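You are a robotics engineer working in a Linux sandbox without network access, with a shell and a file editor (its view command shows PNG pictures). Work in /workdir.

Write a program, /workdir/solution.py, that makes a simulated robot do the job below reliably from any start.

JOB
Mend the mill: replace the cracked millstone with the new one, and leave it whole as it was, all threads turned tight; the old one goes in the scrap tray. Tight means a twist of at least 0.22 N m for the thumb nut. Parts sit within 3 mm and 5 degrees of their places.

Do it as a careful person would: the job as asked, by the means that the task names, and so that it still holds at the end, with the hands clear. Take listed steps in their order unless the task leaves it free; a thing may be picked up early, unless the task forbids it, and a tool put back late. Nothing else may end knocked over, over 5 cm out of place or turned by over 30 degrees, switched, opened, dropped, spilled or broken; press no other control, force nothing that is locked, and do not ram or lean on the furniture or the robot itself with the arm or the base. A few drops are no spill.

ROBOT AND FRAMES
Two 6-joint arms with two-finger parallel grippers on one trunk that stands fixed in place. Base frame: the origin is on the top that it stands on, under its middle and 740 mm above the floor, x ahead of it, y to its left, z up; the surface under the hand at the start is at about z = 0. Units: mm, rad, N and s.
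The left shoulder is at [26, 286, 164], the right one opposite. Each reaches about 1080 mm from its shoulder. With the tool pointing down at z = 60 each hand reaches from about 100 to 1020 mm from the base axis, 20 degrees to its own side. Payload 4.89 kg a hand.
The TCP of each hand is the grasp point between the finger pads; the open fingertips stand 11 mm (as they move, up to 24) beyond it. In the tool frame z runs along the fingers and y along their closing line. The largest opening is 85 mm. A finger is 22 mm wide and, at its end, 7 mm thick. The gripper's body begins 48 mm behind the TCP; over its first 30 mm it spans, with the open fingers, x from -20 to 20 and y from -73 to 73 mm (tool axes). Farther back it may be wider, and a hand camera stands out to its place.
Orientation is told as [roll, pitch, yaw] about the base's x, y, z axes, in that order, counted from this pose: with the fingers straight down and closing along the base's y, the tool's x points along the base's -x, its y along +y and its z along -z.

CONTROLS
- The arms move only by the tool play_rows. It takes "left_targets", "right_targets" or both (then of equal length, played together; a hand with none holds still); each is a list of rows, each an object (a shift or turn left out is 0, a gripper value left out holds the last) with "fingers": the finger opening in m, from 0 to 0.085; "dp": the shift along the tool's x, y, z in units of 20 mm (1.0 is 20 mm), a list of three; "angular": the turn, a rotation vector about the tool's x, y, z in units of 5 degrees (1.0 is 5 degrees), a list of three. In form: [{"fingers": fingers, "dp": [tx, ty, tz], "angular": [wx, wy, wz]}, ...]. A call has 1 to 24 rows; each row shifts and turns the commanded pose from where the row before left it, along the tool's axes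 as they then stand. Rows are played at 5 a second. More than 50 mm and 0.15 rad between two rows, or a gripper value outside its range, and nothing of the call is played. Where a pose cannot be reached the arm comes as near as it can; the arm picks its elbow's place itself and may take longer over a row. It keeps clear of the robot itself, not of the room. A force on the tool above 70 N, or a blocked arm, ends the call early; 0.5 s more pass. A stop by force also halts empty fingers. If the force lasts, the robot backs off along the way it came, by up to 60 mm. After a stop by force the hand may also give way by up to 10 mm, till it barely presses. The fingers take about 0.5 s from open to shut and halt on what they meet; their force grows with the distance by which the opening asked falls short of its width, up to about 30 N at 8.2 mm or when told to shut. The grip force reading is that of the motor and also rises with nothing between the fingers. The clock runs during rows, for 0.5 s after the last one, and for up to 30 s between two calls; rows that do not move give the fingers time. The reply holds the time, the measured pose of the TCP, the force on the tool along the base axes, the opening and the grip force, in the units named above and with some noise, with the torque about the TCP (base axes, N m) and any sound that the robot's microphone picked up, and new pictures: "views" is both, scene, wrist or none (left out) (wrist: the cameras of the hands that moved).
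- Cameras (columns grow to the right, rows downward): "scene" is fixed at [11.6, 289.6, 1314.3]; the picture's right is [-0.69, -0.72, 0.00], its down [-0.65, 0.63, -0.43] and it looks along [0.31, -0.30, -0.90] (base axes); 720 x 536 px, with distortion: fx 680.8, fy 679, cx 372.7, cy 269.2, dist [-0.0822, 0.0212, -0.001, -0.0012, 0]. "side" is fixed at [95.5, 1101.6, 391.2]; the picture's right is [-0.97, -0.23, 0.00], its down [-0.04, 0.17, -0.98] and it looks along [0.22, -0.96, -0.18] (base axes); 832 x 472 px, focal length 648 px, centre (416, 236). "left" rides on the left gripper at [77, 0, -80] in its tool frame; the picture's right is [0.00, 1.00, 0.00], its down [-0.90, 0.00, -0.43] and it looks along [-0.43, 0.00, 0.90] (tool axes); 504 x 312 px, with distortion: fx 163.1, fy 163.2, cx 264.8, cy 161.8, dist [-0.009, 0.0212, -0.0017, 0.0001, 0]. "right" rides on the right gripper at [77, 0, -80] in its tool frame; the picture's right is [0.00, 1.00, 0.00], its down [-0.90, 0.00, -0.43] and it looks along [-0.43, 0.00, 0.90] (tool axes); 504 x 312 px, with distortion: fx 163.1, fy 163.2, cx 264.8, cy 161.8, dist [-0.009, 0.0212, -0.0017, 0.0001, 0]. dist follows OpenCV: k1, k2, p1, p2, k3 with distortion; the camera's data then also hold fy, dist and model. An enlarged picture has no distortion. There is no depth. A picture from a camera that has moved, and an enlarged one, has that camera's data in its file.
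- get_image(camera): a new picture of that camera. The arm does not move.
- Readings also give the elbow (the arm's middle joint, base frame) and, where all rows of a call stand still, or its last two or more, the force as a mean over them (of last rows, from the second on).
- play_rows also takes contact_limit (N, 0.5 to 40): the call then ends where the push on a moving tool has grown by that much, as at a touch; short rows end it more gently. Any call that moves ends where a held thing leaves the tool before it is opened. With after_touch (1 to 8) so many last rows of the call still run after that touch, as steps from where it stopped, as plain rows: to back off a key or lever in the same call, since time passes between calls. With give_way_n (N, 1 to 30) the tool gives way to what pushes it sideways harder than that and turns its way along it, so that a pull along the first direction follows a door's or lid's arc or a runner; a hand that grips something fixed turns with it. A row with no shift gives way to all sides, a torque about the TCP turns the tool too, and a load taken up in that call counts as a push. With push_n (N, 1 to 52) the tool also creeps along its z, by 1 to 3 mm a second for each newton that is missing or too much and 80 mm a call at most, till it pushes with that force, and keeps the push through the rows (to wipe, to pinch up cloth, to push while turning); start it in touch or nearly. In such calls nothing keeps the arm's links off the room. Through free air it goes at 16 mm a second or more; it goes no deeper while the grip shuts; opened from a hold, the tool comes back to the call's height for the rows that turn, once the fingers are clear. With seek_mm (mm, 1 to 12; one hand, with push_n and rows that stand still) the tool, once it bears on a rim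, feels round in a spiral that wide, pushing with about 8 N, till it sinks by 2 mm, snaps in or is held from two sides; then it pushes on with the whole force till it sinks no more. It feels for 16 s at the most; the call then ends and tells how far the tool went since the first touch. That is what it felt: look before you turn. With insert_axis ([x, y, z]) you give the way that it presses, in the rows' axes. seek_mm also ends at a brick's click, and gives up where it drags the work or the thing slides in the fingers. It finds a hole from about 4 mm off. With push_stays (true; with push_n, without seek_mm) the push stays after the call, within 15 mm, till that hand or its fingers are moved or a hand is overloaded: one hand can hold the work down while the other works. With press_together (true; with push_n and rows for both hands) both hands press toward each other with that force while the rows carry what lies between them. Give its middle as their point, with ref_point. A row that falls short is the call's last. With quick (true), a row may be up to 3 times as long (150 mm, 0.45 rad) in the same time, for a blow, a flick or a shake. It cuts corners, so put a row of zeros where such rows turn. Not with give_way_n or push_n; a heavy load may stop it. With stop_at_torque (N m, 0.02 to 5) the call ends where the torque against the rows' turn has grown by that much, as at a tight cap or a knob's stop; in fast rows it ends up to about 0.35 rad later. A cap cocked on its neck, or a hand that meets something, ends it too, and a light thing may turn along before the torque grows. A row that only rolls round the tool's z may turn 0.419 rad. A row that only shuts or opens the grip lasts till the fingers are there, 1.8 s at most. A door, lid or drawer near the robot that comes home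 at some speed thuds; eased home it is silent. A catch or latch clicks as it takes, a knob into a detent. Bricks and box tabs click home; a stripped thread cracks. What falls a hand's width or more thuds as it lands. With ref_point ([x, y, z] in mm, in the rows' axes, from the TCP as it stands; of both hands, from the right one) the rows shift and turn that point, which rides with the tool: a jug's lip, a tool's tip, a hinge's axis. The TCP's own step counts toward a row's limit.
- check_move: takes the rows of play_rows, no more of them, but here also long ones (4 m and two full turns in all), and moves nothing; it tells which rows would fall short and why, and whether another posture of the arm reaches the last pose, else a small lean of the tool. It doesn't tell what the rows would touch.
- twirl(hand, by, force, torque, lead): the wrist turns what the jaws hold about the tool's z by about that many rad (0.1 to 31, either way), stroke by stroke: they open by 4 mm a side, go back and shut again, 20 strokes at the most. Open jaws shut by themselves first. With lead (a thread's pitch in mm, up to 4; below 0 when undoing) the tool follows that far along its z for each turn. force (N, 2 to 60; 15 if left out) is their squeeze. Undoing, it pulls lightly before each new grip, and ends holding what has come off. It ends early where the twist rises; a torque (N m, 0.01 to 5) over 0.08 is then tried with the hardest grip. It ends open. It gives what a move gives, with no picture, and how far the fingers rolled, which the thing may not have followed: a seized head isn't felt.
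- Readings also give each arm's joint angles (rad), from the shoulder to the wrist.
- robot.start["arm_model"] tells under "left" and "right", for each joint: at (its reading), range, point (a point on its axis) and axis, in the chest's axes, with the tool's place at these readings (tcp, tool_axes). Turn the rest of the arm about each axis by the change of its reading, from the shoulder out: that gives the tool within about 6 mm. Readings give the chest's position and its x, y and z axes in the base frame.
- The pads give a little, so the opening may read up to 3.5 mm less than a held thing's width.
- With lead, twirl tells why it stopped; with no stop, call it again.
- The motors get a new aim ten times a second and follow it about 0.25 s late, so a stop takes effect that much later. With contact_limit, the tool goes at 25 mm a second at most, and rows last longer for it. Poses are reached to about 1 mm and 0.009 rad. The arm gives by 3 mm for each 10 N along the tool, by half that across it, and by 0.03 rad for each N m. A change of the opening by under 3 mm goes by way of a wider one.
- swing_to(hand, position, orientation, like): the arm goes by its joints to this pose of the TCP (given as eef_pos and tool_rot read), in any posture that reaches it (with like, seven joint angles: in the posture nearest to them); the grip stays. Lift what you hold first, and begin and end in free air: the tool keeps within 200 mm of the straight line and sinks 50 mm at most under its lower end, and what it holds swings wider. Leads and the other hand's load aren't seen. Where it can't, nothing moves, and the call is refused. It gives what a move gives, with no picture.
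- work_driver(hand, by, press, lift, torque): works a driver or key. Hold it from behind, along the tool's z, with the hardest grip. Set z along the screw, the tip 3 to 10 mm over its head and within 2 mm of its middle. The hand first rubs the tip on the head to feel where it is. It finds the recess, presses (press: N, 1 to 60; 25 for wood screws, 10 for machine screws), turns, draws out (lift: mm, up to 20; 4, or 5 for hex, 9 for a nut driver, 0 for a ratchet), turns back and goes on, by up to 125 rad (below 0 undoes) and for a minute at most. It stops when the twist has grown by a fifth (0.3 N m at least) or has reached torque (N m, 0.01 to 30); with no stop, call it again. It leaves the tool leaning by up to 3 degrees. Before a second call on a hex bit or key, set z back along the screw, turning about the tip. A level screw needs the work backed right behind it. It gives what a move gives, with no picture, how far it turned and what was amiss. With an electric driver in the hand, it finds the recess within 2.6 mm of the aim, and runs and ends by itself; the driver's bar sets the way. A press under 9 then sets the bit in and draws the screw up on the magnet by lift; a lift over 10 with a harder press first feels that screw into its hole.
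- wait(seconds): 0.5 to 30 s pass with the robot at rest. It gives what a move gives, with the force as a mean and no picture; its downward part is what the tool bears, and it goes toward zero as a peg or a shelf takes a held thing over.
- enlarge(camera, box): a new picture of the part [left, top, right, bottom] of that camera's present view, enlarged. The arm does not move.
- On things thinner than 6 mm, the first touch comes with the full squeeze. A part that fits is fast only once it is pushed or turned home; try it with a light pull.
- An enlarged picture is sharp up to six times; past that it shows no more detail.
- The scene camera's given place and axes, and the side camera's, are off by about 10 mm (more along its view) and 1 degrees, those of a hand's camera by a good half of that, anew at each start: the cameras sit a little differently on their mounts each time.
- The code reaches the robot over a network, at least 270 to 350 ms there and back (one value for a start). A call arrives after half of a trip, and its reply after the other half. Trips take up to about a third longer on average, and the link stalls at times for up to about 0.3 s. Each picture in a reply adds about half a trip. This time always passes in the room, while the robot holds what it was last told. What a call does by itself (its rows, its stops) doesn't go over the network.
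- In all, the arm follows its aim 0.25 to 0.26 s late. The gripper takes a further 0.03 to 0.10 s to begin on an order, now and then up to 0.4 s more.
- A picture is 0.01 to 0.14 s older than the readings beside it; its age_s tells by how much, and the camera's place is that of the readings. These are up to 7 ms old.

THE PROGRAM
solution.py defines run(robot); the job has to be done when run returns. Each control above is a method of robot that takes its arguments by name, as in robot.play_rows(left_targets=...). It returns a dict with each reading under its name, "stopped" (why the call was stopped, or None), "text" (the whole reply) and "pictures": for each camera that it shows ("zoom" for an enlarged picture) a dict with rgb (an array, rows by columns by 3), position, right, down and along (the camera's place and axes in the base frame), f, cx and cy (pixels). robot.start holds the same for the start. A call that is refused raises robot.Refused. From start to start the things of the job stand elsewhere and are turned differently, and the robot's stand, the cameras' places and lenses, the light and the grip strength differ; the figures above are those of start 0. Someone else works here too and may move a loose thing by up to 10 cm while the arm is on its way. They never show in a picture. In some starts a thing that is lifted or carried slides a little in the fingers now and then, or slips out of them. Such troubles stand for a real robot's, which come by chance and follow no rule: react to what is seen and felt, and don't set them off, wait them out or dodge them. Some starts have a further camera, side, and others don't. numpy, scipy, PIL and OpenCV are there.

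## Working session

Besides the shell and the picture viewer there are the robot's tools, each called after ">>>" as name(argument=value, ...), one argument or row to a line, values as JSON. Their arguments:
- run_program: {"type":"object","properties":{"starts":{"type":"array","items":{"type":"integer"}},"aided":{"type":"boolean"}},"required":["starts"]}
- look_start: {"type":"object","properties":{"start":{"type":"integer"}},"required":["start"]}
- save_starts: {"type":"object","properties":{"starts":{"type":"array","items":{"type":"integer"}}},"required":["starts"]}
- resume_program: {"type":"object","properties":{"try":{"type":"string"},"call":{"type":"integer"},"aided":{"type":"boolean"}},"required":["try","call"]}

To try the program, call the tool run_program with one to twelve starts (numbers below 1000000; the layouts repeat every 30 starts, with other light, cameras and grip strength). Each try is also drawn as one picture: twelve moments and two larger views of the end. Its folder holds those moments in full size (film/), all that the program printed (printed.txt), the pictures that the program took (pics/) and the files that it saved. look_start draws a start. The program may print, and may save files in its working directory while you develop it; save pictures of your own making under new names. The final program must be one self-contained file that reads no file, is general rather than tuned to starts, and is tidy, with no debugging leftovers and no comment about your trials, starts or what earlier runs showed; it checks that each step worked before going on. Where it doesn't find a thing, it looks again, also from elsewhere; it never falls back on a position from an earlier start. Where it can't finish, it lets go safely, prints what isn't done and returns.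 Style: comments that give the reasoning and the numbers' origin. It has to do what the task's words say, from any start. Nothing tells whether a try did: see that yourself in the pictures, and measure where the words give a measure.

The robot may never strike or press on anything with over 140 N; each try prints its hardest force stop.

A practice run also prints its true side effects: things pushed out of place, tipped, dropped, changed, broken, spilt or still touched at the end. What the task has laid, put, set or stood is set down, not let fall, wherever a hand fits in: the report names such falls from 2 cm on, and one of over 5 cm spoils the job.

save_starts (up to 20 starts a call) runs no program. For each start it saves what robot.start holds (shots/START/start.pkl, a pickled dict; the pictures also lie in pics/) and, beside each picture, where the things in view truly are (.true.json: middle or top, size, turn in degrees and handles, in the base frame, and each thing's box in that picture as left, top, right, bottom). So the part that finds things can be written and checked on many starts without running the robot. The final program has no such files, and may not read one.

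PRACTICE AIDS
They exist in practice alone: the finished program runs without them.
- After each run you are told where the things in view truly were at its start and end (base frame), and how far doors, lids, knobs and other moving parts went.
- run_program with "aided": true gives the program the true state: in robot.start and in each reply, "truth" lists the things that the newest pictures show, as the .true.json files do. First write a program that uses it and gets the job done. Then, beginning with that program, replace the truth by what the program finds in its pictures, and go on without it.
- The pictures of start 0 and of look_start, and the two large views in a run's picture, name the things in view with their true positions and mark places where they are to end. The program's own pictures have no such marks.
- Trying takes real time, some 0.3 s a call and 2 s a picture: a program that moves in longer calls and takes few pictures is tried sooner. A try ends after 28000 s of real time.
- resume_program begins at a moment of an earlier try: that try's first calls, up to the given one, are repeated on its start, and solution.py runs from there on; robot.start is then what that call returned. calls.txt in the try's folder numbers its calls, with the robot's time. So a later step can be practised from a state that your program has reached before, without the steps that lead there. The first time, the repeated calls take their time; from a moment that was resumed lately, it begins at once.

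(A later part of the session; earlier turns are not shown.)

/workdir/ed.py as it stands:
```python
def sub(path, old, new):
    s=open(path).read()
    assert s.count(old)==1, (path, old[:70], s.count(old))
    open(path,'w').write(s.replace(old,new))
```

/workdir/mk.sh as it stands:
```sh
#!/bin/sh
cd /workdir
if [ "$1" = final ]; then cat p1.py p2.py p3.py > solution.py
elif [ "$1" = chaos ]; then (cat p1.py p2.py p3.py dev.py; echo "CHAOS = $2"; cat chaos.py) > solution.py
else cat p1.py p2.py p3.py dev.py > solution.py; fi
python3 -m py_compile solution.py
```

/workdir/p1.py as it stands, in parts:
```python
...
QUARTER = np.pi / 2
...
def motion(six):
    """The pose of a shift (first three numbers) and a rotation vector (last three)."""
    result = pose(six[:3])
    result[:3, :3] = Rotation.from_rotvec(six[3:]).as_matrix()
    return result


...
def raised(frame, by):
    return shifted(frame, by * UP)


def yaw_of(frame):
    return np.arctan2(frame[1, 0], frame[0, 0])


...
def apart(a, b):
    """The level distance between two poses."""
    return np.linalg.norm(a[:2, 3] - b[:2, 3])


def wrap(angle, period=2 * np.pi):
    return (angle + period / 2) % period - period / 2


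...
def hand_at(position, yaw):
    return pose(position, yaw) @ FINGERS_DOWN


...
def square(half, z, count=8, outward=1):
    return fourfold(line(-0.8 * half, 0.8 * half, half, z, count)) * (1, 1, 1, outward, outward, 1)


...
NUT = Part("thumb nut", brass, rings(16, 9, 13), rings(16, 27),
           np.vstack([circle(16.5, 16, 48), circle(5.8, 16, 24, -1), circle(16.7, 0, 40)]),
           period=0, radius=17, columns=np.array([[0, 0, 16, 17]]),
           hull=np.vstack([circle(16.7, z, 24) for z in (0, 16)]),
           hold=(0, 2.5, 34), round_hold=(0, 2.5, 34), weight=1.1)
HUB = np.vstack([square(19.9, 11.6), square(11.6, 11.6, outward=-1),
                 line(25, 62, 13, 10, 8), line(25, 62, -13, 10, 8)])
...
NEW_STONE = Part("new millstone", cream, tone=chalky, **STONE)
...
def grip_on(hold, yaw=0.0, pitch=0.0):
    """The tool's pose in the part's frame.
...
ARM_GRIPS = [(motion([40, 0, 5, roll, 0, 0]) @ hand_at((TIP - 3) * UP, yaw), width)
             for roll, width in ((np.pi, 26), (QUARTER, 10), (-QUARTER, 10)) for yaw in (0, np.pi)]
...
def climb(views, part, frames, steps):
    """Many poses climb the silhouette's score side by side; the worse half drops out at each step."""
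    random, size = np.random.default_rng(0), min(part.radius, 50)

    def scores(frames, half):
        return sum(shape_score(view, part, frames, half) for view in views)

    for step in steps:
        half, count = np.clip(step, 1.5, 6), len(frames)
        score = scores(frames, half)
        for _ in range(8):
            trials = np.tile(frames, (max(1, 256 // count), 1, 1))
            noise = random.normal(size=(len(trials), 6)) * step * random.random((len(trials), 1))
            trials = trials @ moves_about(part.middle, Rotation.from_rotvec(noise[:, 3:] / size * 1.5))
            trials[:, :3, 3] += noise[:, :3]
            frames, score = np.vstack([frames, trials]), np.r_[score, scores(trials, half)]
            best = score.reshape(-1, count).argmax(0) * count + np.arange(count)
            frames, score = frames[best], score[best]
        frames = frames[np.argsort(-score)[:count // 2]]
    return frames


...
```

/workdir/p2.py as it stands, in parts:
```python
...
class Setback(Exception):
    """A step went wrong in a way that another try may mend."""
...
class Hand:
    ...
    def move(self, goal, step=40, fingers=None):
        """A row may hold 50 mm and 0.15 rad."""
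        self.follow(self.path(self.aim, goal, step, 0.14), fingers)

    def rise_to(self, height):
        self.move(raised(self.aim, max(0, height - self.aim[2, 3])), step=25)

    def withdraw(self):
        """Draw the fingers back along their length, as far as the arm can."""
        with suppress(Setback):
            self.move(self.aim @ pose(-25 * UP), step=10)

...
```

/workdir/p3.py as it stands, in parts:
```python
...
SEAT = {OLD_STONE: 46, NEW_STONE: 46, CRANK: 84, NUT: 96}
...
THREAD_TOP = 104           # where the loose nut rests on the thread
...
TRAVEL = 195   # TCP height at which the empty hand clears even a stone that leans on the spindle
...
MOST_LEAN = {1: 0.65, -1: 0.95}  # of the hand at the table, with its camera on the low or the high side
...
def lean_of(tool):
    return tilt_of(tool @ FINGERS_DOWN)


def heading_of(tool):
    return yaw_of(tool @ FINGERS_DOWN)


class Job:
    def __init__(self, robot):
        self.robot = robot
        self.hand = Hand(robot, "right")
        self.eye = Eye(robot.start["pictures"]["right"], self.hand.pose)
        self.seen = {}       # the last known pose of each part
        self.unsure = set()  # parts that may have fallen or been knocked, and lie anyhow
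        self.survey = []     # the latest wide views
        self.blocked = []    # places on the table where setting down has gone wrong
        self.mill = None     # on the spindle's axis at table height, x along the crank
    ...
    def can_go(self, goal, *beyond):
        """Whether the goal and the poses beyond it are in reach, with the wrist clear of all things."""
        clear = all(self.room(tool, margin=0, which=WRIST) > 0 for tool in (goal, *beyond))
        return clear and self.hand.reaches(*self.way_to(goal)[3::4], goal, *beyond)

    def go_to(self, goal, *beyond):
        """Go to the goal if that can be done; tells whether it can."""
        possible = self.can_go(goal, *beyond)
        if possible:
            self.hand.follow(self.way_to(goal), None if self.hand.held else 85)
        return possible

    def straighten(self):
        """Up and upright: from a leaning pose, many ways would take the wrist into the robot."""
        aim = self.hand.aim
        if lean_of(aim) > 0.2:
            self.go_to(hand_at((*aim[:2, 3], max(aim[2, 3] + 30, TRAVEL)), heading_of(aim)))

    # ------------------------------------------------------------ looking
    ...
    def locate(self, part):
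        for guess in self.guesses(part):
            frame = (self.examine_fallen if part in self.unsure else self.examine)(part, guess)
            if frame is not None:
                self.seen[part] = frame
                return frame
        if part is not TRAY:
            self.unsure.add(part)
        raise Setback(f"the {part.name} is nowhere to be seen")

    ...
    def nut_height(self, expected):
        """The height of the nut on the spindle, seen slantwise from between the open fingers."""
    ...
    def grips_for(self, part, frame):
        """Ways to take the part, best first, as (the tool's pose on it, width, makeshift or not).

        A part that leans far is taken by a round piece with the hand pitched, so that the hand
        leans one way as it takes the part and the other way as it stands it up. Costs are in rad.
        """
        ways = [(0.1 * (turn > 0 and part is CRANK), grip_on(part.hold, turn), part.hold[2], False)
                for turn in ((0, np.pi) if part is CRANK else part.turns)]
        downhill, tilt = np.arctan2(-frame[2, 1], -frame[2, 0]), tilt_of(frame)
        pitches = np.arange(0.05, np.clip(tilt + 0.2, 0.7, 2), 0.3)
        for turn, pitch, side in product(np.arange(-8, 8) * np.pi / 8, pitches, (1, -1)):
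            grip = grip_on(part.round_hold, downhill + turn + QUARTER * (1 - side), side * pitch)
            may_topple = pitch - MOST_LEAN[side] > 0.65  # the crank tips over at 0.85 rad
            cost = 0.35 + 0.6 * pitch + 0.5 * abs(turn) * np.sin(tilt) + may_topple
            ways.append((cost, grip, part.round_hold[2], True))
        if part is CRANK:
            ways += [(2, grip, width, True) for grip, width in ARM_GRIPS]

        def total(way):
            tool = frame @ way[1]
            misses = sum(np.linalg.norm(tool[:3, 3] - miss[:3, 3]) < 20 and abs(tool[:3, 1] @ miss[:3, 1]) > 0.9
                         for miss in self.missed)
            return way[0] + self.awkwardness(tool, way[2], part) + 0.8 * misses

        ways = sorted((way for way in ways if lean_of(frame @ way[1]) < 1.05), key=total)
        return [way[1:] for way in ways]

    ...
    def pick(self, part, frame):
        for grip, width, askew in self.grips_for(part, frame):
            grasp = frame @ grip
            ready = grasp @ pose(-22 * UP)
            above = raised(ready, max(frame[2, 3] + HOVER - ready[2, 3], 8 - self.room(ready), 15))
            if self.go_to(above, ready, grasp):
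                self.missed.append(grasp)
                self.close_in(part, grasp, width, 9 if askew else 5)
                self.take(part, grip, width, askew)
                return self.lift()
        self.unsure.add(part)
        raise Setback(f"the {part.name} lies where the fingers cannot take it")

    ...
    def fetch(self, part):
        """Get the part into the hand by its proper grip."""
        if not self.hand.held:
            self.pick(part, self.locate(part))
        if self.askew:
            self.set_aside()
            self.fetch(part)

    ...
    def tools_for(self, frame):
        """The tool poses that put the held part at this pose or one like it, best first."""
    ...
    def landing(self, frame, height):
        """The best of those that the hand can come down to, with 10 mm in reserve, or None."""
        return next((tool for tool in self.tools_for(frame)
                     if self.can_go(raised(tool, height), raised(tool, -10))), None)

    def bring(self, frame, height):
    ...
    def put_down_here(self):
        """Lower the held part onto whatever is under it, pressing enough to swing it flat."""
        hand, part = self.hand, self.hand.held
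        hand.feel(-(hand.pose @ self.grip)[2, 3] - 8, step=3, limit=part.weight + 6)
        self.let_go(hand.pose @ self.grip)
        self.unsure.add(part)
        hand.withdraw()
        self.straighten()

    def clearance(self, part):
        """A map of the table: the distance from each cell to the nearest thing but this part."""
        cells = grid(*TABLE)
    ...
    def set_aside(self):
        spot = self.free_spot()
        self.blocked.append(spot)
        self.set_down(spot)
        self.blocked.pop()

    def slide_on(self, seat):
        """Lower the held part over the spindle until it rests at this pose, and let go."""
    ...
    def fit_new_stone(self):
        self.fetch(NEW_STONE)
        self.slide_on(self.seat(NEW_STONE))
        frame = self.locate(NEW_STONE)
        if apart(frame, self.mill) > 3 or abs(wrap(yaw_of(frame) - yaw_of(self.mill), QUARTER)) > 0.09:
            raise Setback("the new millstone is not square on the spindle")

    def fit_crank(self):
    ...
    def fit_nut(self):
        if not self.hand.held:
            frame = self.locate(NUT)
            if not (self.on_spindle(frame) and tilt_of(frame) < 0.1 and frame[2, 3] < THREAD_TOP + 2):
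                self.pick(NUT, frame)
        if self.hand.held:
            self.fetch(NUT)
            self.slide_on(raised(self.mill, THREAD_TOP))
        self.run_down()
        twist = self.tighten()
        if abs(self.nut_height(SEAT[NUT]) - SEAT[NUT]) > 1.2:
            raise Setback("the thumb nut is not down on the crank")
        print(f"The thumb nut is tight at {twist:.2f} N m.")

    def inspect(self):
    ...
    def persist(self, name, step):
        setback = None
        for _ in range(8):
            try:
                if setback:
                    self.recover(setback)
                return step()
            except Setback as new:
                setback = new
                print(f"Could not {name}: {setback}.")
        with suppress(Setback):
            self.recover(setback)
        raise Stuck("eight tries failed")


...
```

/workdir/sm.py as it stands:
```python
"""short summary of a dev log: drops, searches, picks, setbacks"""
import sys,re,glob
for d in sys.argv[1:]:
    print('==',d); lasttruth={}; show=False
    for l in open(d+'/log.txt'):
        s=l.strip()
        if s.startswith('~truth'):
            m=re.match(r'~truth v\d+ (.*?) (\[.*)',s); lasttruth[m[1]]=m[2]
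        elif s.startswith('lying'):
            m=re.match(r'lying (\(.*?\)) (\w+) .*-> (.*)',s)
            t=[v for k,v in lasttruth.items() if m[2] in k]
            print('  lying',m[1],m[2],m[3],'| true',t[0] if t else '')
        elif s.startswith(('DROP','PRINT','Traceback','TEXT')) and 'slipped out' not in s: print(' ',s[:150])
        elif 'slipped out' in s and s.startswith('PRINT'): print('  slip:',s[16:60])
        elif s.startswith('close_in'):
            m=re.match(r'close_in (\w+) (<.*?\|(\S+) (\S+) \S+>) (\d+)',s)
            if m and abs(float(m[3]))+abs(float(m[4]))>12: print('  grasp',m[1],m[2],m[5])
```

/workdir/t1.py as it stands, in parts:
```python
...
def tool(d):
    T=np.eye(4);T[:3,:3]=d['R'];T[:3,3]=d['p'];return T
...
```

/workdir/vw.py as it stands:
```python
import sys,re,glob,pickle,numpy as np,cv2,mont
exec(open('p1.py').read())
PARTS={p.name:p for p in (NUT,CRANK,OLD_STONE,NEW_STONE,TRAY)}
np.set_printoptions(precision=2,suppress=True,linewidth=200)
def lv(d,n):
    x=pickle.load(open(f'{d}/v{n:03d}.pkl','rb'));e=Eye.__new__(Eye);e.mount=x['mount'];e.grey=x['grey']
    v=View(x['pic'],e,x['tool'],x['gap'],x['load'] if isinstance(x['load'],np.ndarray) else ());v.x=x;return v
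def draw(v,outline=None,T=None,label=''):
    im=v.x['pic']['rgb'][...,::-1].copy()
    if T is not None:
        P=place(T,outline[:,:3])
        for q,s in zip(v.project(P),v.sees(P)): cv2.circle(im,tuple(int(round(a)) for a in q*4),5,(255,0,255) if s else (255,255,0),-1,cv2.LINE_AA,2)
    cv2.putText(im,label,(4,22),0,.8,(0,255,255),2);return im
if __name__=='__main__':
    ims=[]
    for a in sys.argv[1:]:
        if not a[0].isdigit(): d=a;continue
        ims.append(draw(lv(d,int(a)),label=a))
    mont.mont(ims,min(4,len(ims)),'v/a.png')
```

```bash
cd /workdir && grep -h "nut_height 104" runs/*/log.txt | awk '{print $NF}' | sort -n | tr '\n' ' '; cat > /tmp/e2.py <<'EOF'
from ed import sub
sub('p1.py', '''HUB = np.vstack([square(19.9''', '''TURNED_OVER = motion([0, 0, NUT.top, np.pi, 0, 0])  # the nut looks the same like this
HUB = np.vstack([square(19.9''')
sub('p3.py', '''            if frame is not None:
                self.seen[part] = frame
                return frame
''', '''            if frame is not None:
                if part is NUT and frame[:3, 2] @ self.seen[NUT][:3, 2] < -0.5:
                    frame = frame @ TURNED_OVER  # no look tells its faces apart, so it is as it was left
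                self.seen[part] = frame
                return frame
''')
sub('p3.py', '''        pitches = np.arange(0.05, np.clip(tilt + 0.2, 0.7, 2), 0.3)
        for turn, pitch, side in product(np.arange(-8, 8) * np.pi / 8, pitches, (1, -1)):
''', '''        turns, pitches = np.arange(-8, 8) * np.pi / 8, np.arange(0.05, np.clip(tilt + 0.2, 0.7, 2), 0.3)
        for turn, pitch, side in product(turns, pitches, (1, -1)):
''')
sub('p3.py', '''            ways += [(2, grip, width, True) for grip, width in ARM_GRIPS]
''', '''            ways += [(2, grip, width, True) for grip, width in ARM_GRIPS]
        if part is NUT and tilt > 2.3:  # upside down: the hand's whole swing first stands it on its rim
            ways = [(0, TURNED_OVER @ grip_on(NUT.hold, turn, side * lean), NUT.hold[2], True)
                    for turn in turns for side, lean in MOST_LEAN.items()]
''')
sub('p3.py', '''            self.slide_on(raised(self.mill, THREAD_TOP))
''', '''            self.slide_on(raised(self.mill, THREAD_TOP))
            # The wrong way up it finds no thread and drops 6 mm, onto the crank.
            if self.nut_height(THREAD_TOP) < THREAD_TOP - 3:
                self.seen[NUT] = self.seen[NUT] @ TURNED_OVER
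                self.unsure.add(NUT)
                raise Setback("the thumb nut is upside down")
''')
sub('p3.py', '''        if apart(frame, self.mill) > 3 or abs(wrap(yaw_of(frame) - yaw_of(self.mill), QUARTER)) > 0.09:
            raise Setback("the new millstone is not square on the spindle")
''', '''        if apart(frame, self.mill) > 3 or abs(frame[2, 3] - SEAT[NEW_STONE]) > 3:
            raise Setback("the new millstone is not seated on the spindle")
''')
sub('p3.py', '''        for _ in range(8):
            try:
                if setback:''', '''        for _ in range(10):
            try:
                if setback:''')
sub('p3.py', '"eight tries failed"', '"ten tries failed"')
EOF
python3 /tmp/e2.py; grep -n "" runs/026_start21/calls.txt | awk '$2>484 && $2<492'; grep -n "" runs/026_start18/calls.txt | awk '$2>460 && $2<472'
```

```text
97.69 97.99 98.03 98.10 98.10 98.17 98.27 98.30 98.59 98.94 102.25 103.07 103.09 103.18 103.25 103.32 103.41 103.42 103.45 103.45 103.48 103.53 103.59 103.63 103.63 103.69 103.72 103.73 103.76 103.80 103.84 103.94 301:301 487.1 s play_rows
302:302 488.4 s play_rows
303:303 489.5 s play_rows
281:281 460.9 s play_rows
282:282 464.8 s play_rows
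283:283 466.1 s play_rows
284:284 467.3 s play_rows
285:285 470.0 s play_rows
286:286 471.0 s play_rows
```

```bash
cd /workdir && python3 - <<'EOF'
from ed import sub
sub('p3.py', "THREAD_TOP - 3:", "THREAD_TOP - 3.5:")
EOF
cat > flip.py <<'EOF'

# ======== dev only: turn the nut over and forget it
def _flip(self):
    if not CTX.get("flipping"):
        CTX["flipping"] = True
        self.seen[NUT] = self.seen[NUT] @ TURNED_OVER; self.unsure.add(NUT)
    self.fetch(NUT); self.set_aside()
Job.take_off_crank = _flip
for n in "scrap_old_stone fit_new_stone fit_crank".split(): setattr(Job, n, lambda self: None)
EOF
./mk.sh && cat flip.py >> solution.py && python3 -m py_compile solution.py
```

```text
(no output)
```

>>> run_program(
  starts=[25,26,27],
  aided=true,
)

```text
start 25: the program ran to its end; ended at 714 s after 412 calls; force stops 0; side effects: none; picture: runs/027_start25/film.png
truly, at the start (base frame, mm): new millstone middle [94.0, -179.0, 25.0], turned 162.0 degrees; mill crank middle [371.0, -246.0, 113.0], turned -90.0 degrees; thumb nut middle [371.0, -210.0, 104.0], turned -90.0 degrees; cracked millstone middle [371.0, -210.0, 71.0], turned -90.0 degrees; scrap tray top [387.0, -473.0, 4.0], turned -124.0 degrees; press spindle middle [430.0, 115.0, 56.0], turned -90.0 degrees; leaflet middle [592.0, -127.0, 133.0], turned -88.0 degrees; spindle holder middle [430.0, 115.0, 18.0], turned -90.0 degrees; scrap tray middle [387.0, -473.0, 13.0], turned -124.0 degrees; wing nut middle [335.0, 135.0, 12.0], turned -50.0 degrees; pressing block middle [430.0, 220.0, 18.0], turned -90.0 degrees; wing nut middle [335.0, 220.0, 12.0], turned -90.0 degrees; cross beam middle [245.0, 200.0, 14.0], turned -87.0 degrees
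truly, at the end (base frame, mm): new millstone middle [94.0, -179.0, 25.0], turned 162.0 degrees; mill crank middle [369.0, -247.0, 113.0], turned -92.0 degrees; thumb nut middle [371.0, -210.0, 104.0], turned 22.0 degrees; cracked millstone middle [371.0, -210.0, 71.0], turned -91.0 degrees; scrap tray top [387.0, -473.0, 4.0], turned -124.0 degrees; leaflet middle [592.0, -127.0, 133.0], turned -88.0 degrees; scrap tray middle [387.0, -473.0, 13.0], turned -124.0 degrees; press spindle middle [430.0, 115.0, 56.0], turned -90.0 degrees; spindle holder middle [430.0, 115.0, 18.0], turned -90.0 degrees
Could not take off the thumb nut: the thumb nut slipped out of the fingers.
Could not take off the crank: the fingers shut to 0 mm, which is not the thumb nut.
Could not take off the crank: the thumb nut slipped out of the fingers.
Could not screw the thumb nut tight: the thumb nut is upside down.
The thumb nut is tight at 0.44 N m.
The mill is mended.

start 26: the program ran to its end; ended at 663 s after 376 calls; force stops 0; side effects: none; picture: runs/027_start26/film.png
truly, at the start (base frame, mm): new millstone middle [282.0, 200.0, 25.0], turned -63.0 degrees; mill crank middle [371.0, -46.0, 113.0], turned -90.0 degrees; thumb nut middle [370.0, -10.0, 104.0], turned -90.0 degrees; cracked millstone middle [370.0, -10.0, 71.0], turned -90.0 degrees; scrap tray top [291.0, -239.0, 4.0], turned -119.0 degrees; press spindle middle [430.0, 315.0, 56.0], turned -90.0 degrees; leaflet middle [613.0, -64.0, 133.0], turned -87.0 degrees; spindle holder middle [430.0, 315.0, 18.0], turned -90.0 degrees; scrap tray middle [291.0, -239.0, 13.0], turned -119.0 degrees; wing nut middle [336.0, 335.0, 12.0], turned -50.0 degrees; pressing block middle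 [430.0, 420.0, 18.0], turned -90.0 degrees
truly, at the end (base frame, mm): new millstone middle [282.0, 200.0, 25.0], turned -63.0 degrees; mill crank middle [370.0, -46.0, 113.0], turned -91.0 degrees; thumb nut middle [370.0, -10.0, 104.0], turned -76.0 degrees; cracked millstone middle [371.0, -10.0, 71.0], turned -90.0 degrees; scrap tray top [291.0, -239.0, 4.0], turned -119.0 degrees; leaflet middle [613.0, -64.0, 133.0], turned -87.0 degrees; scrap tray middle [291.0, -239.0, 13.0], turned -119.0 degrees; press spindle middle [430.0, 315.0, 56.0], turned -90.0 degrees; spindle holder middle [430.0, 315.0, 18.0], turned -90.0 degrees
Could not screw the thumb nut tight: the thumb nut is upside down.
The thumb nut is tight at 0.50 N m.
The mill is mended.

start 27: the program ran to its end; ended at 256 s after 155 calls; force stops 0; side effects: none; picture: runs/027_start27/film.png
truly, at the start (base frame, mm): new millstone middle [218.0, 220.0, 25.0], turned 152.0 degrees; mill crank middle [321.0, 4.0, 113.0], turned -90.0 degrees; thumb nut middle [320.0, 40.0, 104.0], turned -90.0 degrees; cracked millstone middle [320.0, 40.0, 71.0], turned -90.0 degrees; scrap tray top [221.0, -177.0, 4.0], turned -79.0 degrees; leaflet middle [552.0, 65.0, 133.0], turned -92.0 degrees; press spindle middle [380.0, 365.0, 56.0], turned -90.0 degrees; scrap tray middle [221.0, -177.0, 13.0], turned -79.0 degrees; spindle holder middle [380.0, 365.0, 18.0], turned -90.0 degrees
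truly, at the end (base frame, mm): new millstone middle [218.0, 220.0, 25.0], turned 152.0 degrees; mill crank middle [320.0, 1.0, 111.0], turned -90.0 degrees; thumb nut middle [336.0, 189.0, 17.0], turned 27.0 degrees; cracked millstone middle [320.0, 40.0, 71.0], turned -90.0 degrees; scrap tray top [221.0, -177.0, 4.0], turned -79.0 degrees; press spindle middle [380.0, 365.0, 56.0], turned -90.0 degrees; spindle holder middle [380.0, 365.0, 18.0], turned -90.0 degrees; wing nut middle [286.0, 385.0, 12.0], turned -50.0 degrees; wing nut middle [286.0, 470.0, 12.0], turned -90.0 degrees; pressing block middle [380.0, 470.0, 18.0], turned -90.0 degrees; cross beam middle [196.0, 450.0, 14.0], turned -87.0 degrees; leaflet middle [552.0, 65.0, 133.0], turned -92.0 degrees; scrap tray middle [221.0, -177.0, 13.0], turned -79.0 degrees
Could not take off the crank: the thumb nut is nowhere to be seen.
Could not take off the crank: the arm cannot reach that far.
Could not take off the crank: the arm cannot reach that far.
Could not take off the crank: the arm cannot reach that far.
Could not take off the crank: the arm cannot reach that far.
Could not take off the crank: the arm cannot reach that far.
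Could not take off the crank: the arm cannot reach that far.
Could not take off the crank: the arm cannot reach that far.
Could not take off the crank: the arm cannot reach that far.
Could not take off the crank: the arm cannot reach that far.
Stopped: ten tries failed. Not done: take off the crank, put the cracked millstone in the scrap tray, fit the new millstone, fit the crank, screw the thumb nut tight, check the mill.
```

```bash
cd /workdir && sed -n '/^ *_flip\|^ *locate nut/,$p' runs/027_start27/log.txt | cut -c1-220 | head -90; python3 sm.py runs/027_start25 runs/027_start26 | cut -c1-170
```

```text
 locate nut  [t161 <335.7 195.6 26.7|0.3 -0.5 0.0> F[-0.  0.  0.] g49.1]
   ~truth v10 thumb nut [335.0, 196.0, 8.0] 149.0 0 [0.0, 16.0]
   lying (v12 v13 v14) nut [331. 191.  16.] -> (<336.0 195.2 0.2|y-158 t6> 0.75 0.89)
 pick nut <334.3 195.7 16.1|-4.0 -4.8 21.7>  [t181 <330.7 191.6 195.9|0.2 -0.1 90.0> F[ 0. -0. -0.] g85.4]
   unreachable <337.0 205.0 27.6|7.7 -36.4 -118.1>
   close_in nut <333.3 205.8 27.2|7.6 -38.8 -95.7> 34 9  [t194 <331.4 221.4 120.4|7.6 -39.1 -95.6> F[-0.  0. -1.] g85.4]
     feel -76.93  -> False t200 <330.8 221.2 45.1|7.6 -39.0 -95.5> F[-1.  0.  0.] g48.8
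     feel 22 along=[ 0.07 -0.63 -0.77] -> False t205 <334.0 205.1 28.5|7.6 -38.9 -95.5> F[1. 0. 0.] g48.8
   grip nut 34  -> None t207 <333.8 205.1 27.9|7.8 -38.8 -95.6> F[1. 0. 1.] g34.5
 free_spot   -> <335.0 195.0 0.0|y-90 t0> 
 set_down <335.0 195.0 0.0|y-90 t0>  [t207 <333.8 205.1 27.9|7.8 -38.8 -95.6> F[1. 0. 1.] g34.5]
   put_down_here   [t219 <328.6 209.4 89.3|0.4 54.4 113.0> F[ 0.  0. -1.] g34.5]
     feel -87.95 step=3 limit=7.10 -> True t225 <329.7 209.6 25.7|-0.4 54.4 112.2> F[-0.  0. -1.] g34.5
     unreachable <321.8 227.2 195.0|0.0 0.0 112.3>
 locate nut  [t228 <320.7 228.1 39.9|-0.3 54.3 112.3> F[ 0. -0.  1.] g49.5]
   unreachable <334.2 128.8 280.0|0.0 0.0 0.0>
   unreachable <334.2 128.8 280.0|0.0 0.0 45.8>
   unreachable <334.2 128.8 280.0|0.0 0.0 -45.8>
   unreachable <334.2 268.8 280.0|0.0 0.0 0.0>
   unreachable <334.2 268.8 280.0|0.0 0.0 45.8>
   unreachable <334.2 268.8 280.0|0.0 0.0 -45.8>
   look_out (<230.0 -150.0 400.0|0.0 0.0 0.0> <230.0 100.0 400.0|0.0 0.0 0.0>)  [t228 <320.7 228.1 39.9|-0.3 54.3 112.3> F[ 0. -0.  1.] g49.5]
     unreachable <230.0 -150.0 400.0|0.0 0.0 0.0>
     unreachable <230.0 100.0 400.0|0.0 0.0 0.0>
   look_out (<200.0 0.0 380.0|0.0 0.0 90.0> <380.0 -300.0 400.0|0.0 0.0 -45.8> <380.0 200.0 400.0|0.0 0.0 45.8>)  [t228 <320.7 228.1 39.9|-0.3 54.3 112.3> F[ 0. -0.  1.] g49.5]
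     unreachable <200.0 0.0 380.0|0.0 0.0 90.0>
     unreachable <380.0 -300.0 400.0|0.0 0.0 -45.8>
     unreachable <380.0 200.0 400.0|0.0 0.0 45.8>
   !! locate Setback('the thumb nut is nowhere to be seen') t228 <320.7 228.1 39.9|-0.3 54.3 112.3> F[ 0. -0.  1.] g49.5
 PRINT Could not take off the crank: the thumb nut is nowhere to be seen.
 recover the thumb nut is nowhere to be seen  [t228 <320.7 228.1 39.9|-0.3 54.3 112.3> F[ 0. -0.  1.] g49.5]
   TEXT right hand out of reach, approached as far as the arm can: row 2 (row 2: the arm would meet the other arm; short by 7.0 mm and 0.0 rad)
   TEXT right hand out of reach, approached as far as the arm can: row 1 (row 1: the arm would meet the other arm; short by 20.0 mm and 0.0 rad)
   !! recover Setback('the arm cannot reach that far') t235 <317.9 235.0 50.8|-0.4 54.3 112.3> F[-1. -0.  0.] g49.5
 PRINT Could not take off the crank: the arm cannot reach that far.
 recover the arm cannot reach that far  [t235 <317.9 235.0 50.8|-0.4 54.3 112.3> F[-1. -0.  0.] g49.5]
   TEXT right hand out of reach, approached as far as the arm can: row 1 (row 1: the arm would meet the other arm; short by 9.0 mm and 0.0 rad)
   TEXT right hand out of reach, approached as far as the arm can: row 5 (row 5: the arm would meet the other arm; short by 23.0 mm and 0.0 rad)
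   !! recover Setback('the arm cannot reach that far') t238 <319.4 235.4 147.5|-0.4 54.3 112.3> F[ 0. -0.  0.] g49.5
 PRINT Could not take off the crank: the arm cannot reach that far.
 recover the arm cannot reach that far  [t238 <319.4 235.4 147.5|-0.4 54.3 112.3> F[ 0. -0.  0.] g49.5]
   TEXT right hand out of reach, approached as far as the arm can: row 1 (row 1: the arm would meet the other arm; short by 9.0 mm and 0.0 rad)
   TEXT right hand out of reach, approached as far as the arm can: row 1 (row 1: the arm would meet the other arm; short by 24.0 mm and 0.0 rad)
   !! recover Setback('the arm cannot reach that far') t240 <319.4 235.4 147.3|-0.3 54.4 112.3> F[0. 0. 0.] g49.5
 PRINT Could not take off the crank: the arm cannot reach that far.
 recover the arm cannot reach that far  [t240 <319.4 235.4 147.3|-0.3 54.4 112.3> F[0. 0. 0.] g49.5]
   TEXT right hand out of reach, approached as far as the arm can: row 1 (row 1: the arm would meet the other arm; short by 9.0 mm and 0.0 rad)
   TEXT right hand out of reach, approached as far as the arm can: row 1 (row 1: the arm would meet the other arm; short by 24.0 mm and 0.0 rad)
   !! recover Setback('the arm cannot reach that far') t242 <319.4 235.4 147.3|-0.4 54.4 112.3> F[ 0. -0. -0.] g49.5
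 PRINT Could not take off the crank: the arm cannot reach that far.
 recover the arm cannot reach that far  [t242 <319.4 235.4 147.3|-0.4 54.4 112.3> F[ 0. -0. -0.] g49.5]
   TEXT right hand out of reach, approached as far as the arm can: row 1 (row 1: the arm would meet the other arm; short by 8.0 mm and 0.0 rad)
   TEXT right hand out of reach, approached as far as the arm can: row 1 (row 1: the arm would meet the other arm; short by 24.0 mm and 0.0 rad)
   !! recover Setback('the arm cannot reach that far') t244 <319.4 235.4 147.3|-0.3 54.4 112.3> F[ 0. -0.  1.] g49.5
 PRINT Could not take off the crank: the arm cannot reach that far.
 recover the arm cannot reach that far  [t244 <319.4 235.4 147.3|-0.3 54.4 112.3> F[ 0. -0.  1.] g49.5]
   TEXT right hand out of reach, approached as far as the arm can: row 1 (row 1: the arm would meet the other arm; short by 8.0 mm and 0.0 rad)
   TEXT right hand out of reach, approached as far as the arm can: row 1 (row 1: the arm would meet the other arm; short by 24.0 mm and 0.0 rad)
   !! recover Setback('the arm cannot reach that far') t246 <319.4 235.4 147.3|-0.3 54.4 112.3> F[0. 0. 1.] g49.5
 PRINT Could not take off the crank: the arm cannot reach that far.
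 recover the arm cannot reach that far  [t246 <319.4 235.4 147.3|-0.3 54.4 112.3> F[0. 0. 1.] g49.5]
   TEXT right hand out of reach, approached as far as the arm can: row 1 (row 1: the arm would meet the other arm; short by 8.0 mm and 0.0 rad)
   TEXT right hand out of reach, approached as far as the arm can: row 1 (row 1: the arm would meet the other arm; short by 23.0 mm and 0.0 rad)
   !! recover Setback('the arm cannot reach that far') t248 <319.4 235.4 147.3|-0.3 54.4 112.3> F[ 0. -0.  0.] g49.5
 PRINT Could not take off the crank: the arm cannot reach that far.
 recover the arm cannot reach that far  [t248 <319.4 235.4 147.3|-0.3 54.4 112.3> F[ 0. -0.  0.] g49.5]
   TEXT right hand out of reach, approached as far as the arm can: row 1 (row 1: the arm would meet the other arm; short by 8.0 mm and 0.0 rad)
   TEXT right hand out of reach, approached as far as the arm can: row 1 (row 1: the arm would meet the other arm; short by 24.0 mm and 0.0 rad)
   !! recover Setback('the arm cannot reach that far') t250 <319.4 235.4 147.3|-0.4 54.4 112.3> F[ 0. -1.  0.] g49.5
 PRINT Could not take off the crank: the arm cannot reach that far.
 recover the arm cannot reach that far  [t250 <319.4 235.4 147.3|-0.4 54.4 112.3> F[ 0. -1.  0.] g49.5]
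   TEXT right hand out of reach, approached as far as the arm can: row 1 (row 1: the arm would meet the other arm; short by 8.0 mm and 0.0 rad)
   TEXT right hand out of reach, approached as far as the arm can: row 1 (row 1: the arm would meet the other arm; short by 23.0 mm and 0.0 rad)
   !! recover Setback('the arm cannot reach that far') t252 <319.4 235.4 147.3|-0.4 54.4 112.3> F[ 0. -0.  0.] g49.5
 PRINT Could not take off the crank: the arm cannot reach that far.
 recover the arm cannot reach that far  [t252 <319.4 235.4 147.3|-0.4 54.4 112.3> F[ 0. -0.  0.] g49.5]
   TEXT right hand out of reach, approached as far as the arm can: row 1 (row 1: the arm would meet the other arm; short by 8.0 mm and 0.0 rad)
   TEXT right hand out of reach, approached as far as the arm can: row 1 (row 1: the arm would meet the other arm; short by 24.0 mm and 0.0 rad)
   !! recover Setback('the arm cannot reach that far') t255 <319.4 235.4 147.3|-0.4 54.4 112.3> F[-1.  0. -1.] g49.5
 PRINT Stopped: ten tries failed. Not done: take off the crank, put the cracked millstone in the scrap tray, fit the new millstone, fit the crank, screw the thumb nut tight, check the mill.
 TEXT right hand out of reach, approached as far as the arm can: row 1 (row 1: the arm would meet the other arm; short by 23.0 mm and 0.0 rad)
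 END t256 <319.4 235.4 147.3|-0.4 54.4 112.3> F[-0. -1.  0.] g49.5 <320.5 39.9 0.0|y-90 t0>
== runs/027_start25
  slip: take off the thumb nut: the thumb nut slippe
  lying (v11 v12 v13) nut (<370.6 -210.1 103.5|y-140 t2> 0.81 0.91) | true [371.0, -210.0, 112.0] -9.0 0 [104.0, 120.0]
  lying (v17 v18 v19) nut (<214.6 -209.8 -0.4|y-162 t1> 0.86 0.76) | true [214.0, -210.0, 8.0] 175.0 0 [0.0, 16.0]
  grasp nut <211.1 -200.3 27.5|-0.0 -37.2 -72.2> 34
  PRINT Could not take off the crank: the fingers shut to 0 mm, which is not the thumb nut.
  lying (v23 v24 v25) nut (<235.3 -154.2 0.1|y166 t2> 0.88 0.76) | true [235.0, -154.0, 8.0] 172.0 0 [0.0, 16.0]
  grasp nut <227.2 -148.5 27.5|-0.0 -37.2 -36.5> 34
  slip: take off the crank: the thumb nut slipped ou
  lying (v29 v30 v31) nut (<376.9 -23.3 -0.5|y-21 t1> 0.75 0.79) | true [377.0, -23.0, 8.0] 86.0 180 [0.0, 16.0]
  PRINT Could not screw the thumb nut tight: the thumb nut is upside down.
  lying (v39 v40 v41) nut (<370.5 -209.2 98.4|y-134 t7> 0.82 0.98) | true [370.0, -210.0, 106.0] 104.0 173 [96.0, 117.0]
  grasp nut <369.8 -202.7 126.8|1.4 -30.6 -89.9> 34
  lying (v44 v45 v46) nut (<215.8 -225.7 15.9|y-1 t90> 0.91 0.63) | true [216.0, -218.0, 16.0] 0.0 90 [-4.0, 37.0]
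  lying (v49 v50 v51) nut (<219.2 -154.1 -0.3|y-167 t2> 0.90 0.76) | true [219.0, -154.0, 8.0] 51.0 0 [0.0, 16.0]
  PRINT The thumb nut is tight at 0.44 N m.
  PRINT The mill is mended.
== runs/027_start26
  lying (v12 v13 v14) nut (<215.0 -11.1 2.4|y-4 t2> 0.87 0.84) | true [215.0, -11.0, 8.0] 159.0 0 [0.0, 16.0]
  grasp nut <203.7 -9.3 31.5|-0.0 -37.2 -6.9> 34
  lying (v18 v19 v20) nut (<214.0 -26.9 19.2|y180 t90> 0.88 0.64) | true [214.0, -19.0, 16.0] 180.0 90 [-4.0, 37.0]
  lying (v23 v24 v25) nut (<214.6 -6.8 2.2|y26 t1> 0.93 0.84) | true [215.0, -6.0, 8.0] 100.0 180 [0.0, 16.0]
  PRINT Could not screw the thumb nut tight: the thumb nut is upside down.
  lying (v33 v34 v35) nut (<370.4 -9.0 99.2|y-151 t8> 0.88 0.96) | true [370.0, -10.0, 106.0] 121.0 172 [95.0, 117.0]
  grasp nut <369.0 -3.1 127.7|1.6 -29.7 -84.5> 34
  lying (v38 v39 v40) nut (<385.4 144.1 19.4|y-159 t90> 0.80 0.50) | true [388.0, 137.0, 17.0] -158.0 90 [-2.0, 37.0]
  lying (v43 v44 v45) nut (<217.2 -13.6 2.0|y86 t2> 0.94 0.87) | true [217.0, -13.0, 8.0] -62.0 0 [0.0, 16.0]
  PRINT The thumb nut is tight at 0.50 N m.
  PRINT The mill is mended.
```

```bash
cd /workdir && cat > /tmp/e3.py <<'EOF'
from ed import sub
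sub('p3.py', '''class Job:
''', '''def upright_over(tool):
    return hand_at((*tool[:2, 3], max(tool[2, 3] + 30, TRAVEL)), heading_of(tool))


class Job:
''')
sub('p3.py', '''        """Up and upright: from a leaning pose, many ways would take the wrist into the robot."""
        aim = self.hand.aim
        if lean_of(aim) > 0.2:
            self.go_to(hand_at((*aim[:2, 3], max(aim[2, 3] + 30, TRAVEL)), heading_of(aim)))
''', '''        """Up and upright in one: leaning, the wrist would meet the robot on many a way."""
        if lean_of(self.hand.aim) > 0.2:
            self.hand.move(upright_over(self.hand.aim), step=25)
''')
sub('p3.py', "            if self.go_to(above, ready, grasp):", "            if self.go_to(above, ready, grasp, upright_over(grasp)):")
sub('p3.py', '''        """The best of those that the hand can come down to, with 10 mm in reserve, or None."""
        return next((tool for tool in self.tools_for(frame)
                     if self.can_go(raised(tool, height), raised(tool, -10))), None)
''', '''        """The best of those that the hand can come down to, with 10 mm in reserve, and leave again."""
        return next((tool for tool in self.tools_for(frame)
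                     if self.can_go(raised(tool, height), raised(tool, -10), upright_over(tool))), None)
''')
sub('p3.py', '''            hand.withdraw()
            hand.rise_to(TRAVEL)
        self.straighten()
''', '''            hand.withdraw()
        self.straighten()
        if not hand.held:
            hand.rise_to(TRAVEL)
''')
EOF
python3 /tmp/e3.py; python3 vw.py runs/026_start19 14 15 16 12 runs/026_start24 19 20 21 runs/026_start21 19
```

```text
(no output)
```

View /workdir/v/a.png

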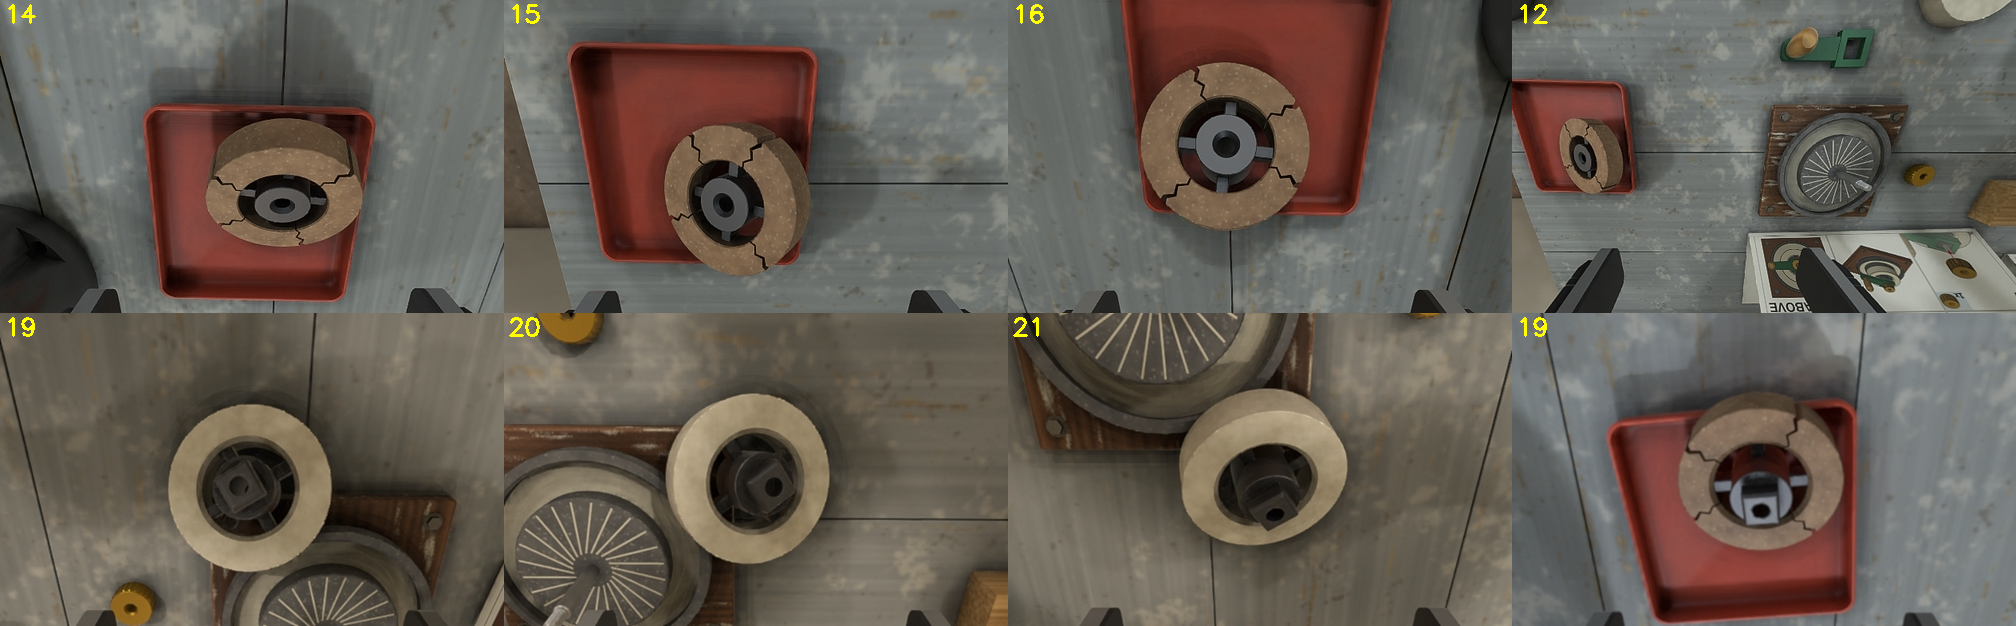

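```bash
cd /workdir && ./mk.sh && cp p1.py p2.py p3.py bak/
```

```text
(no output)
```

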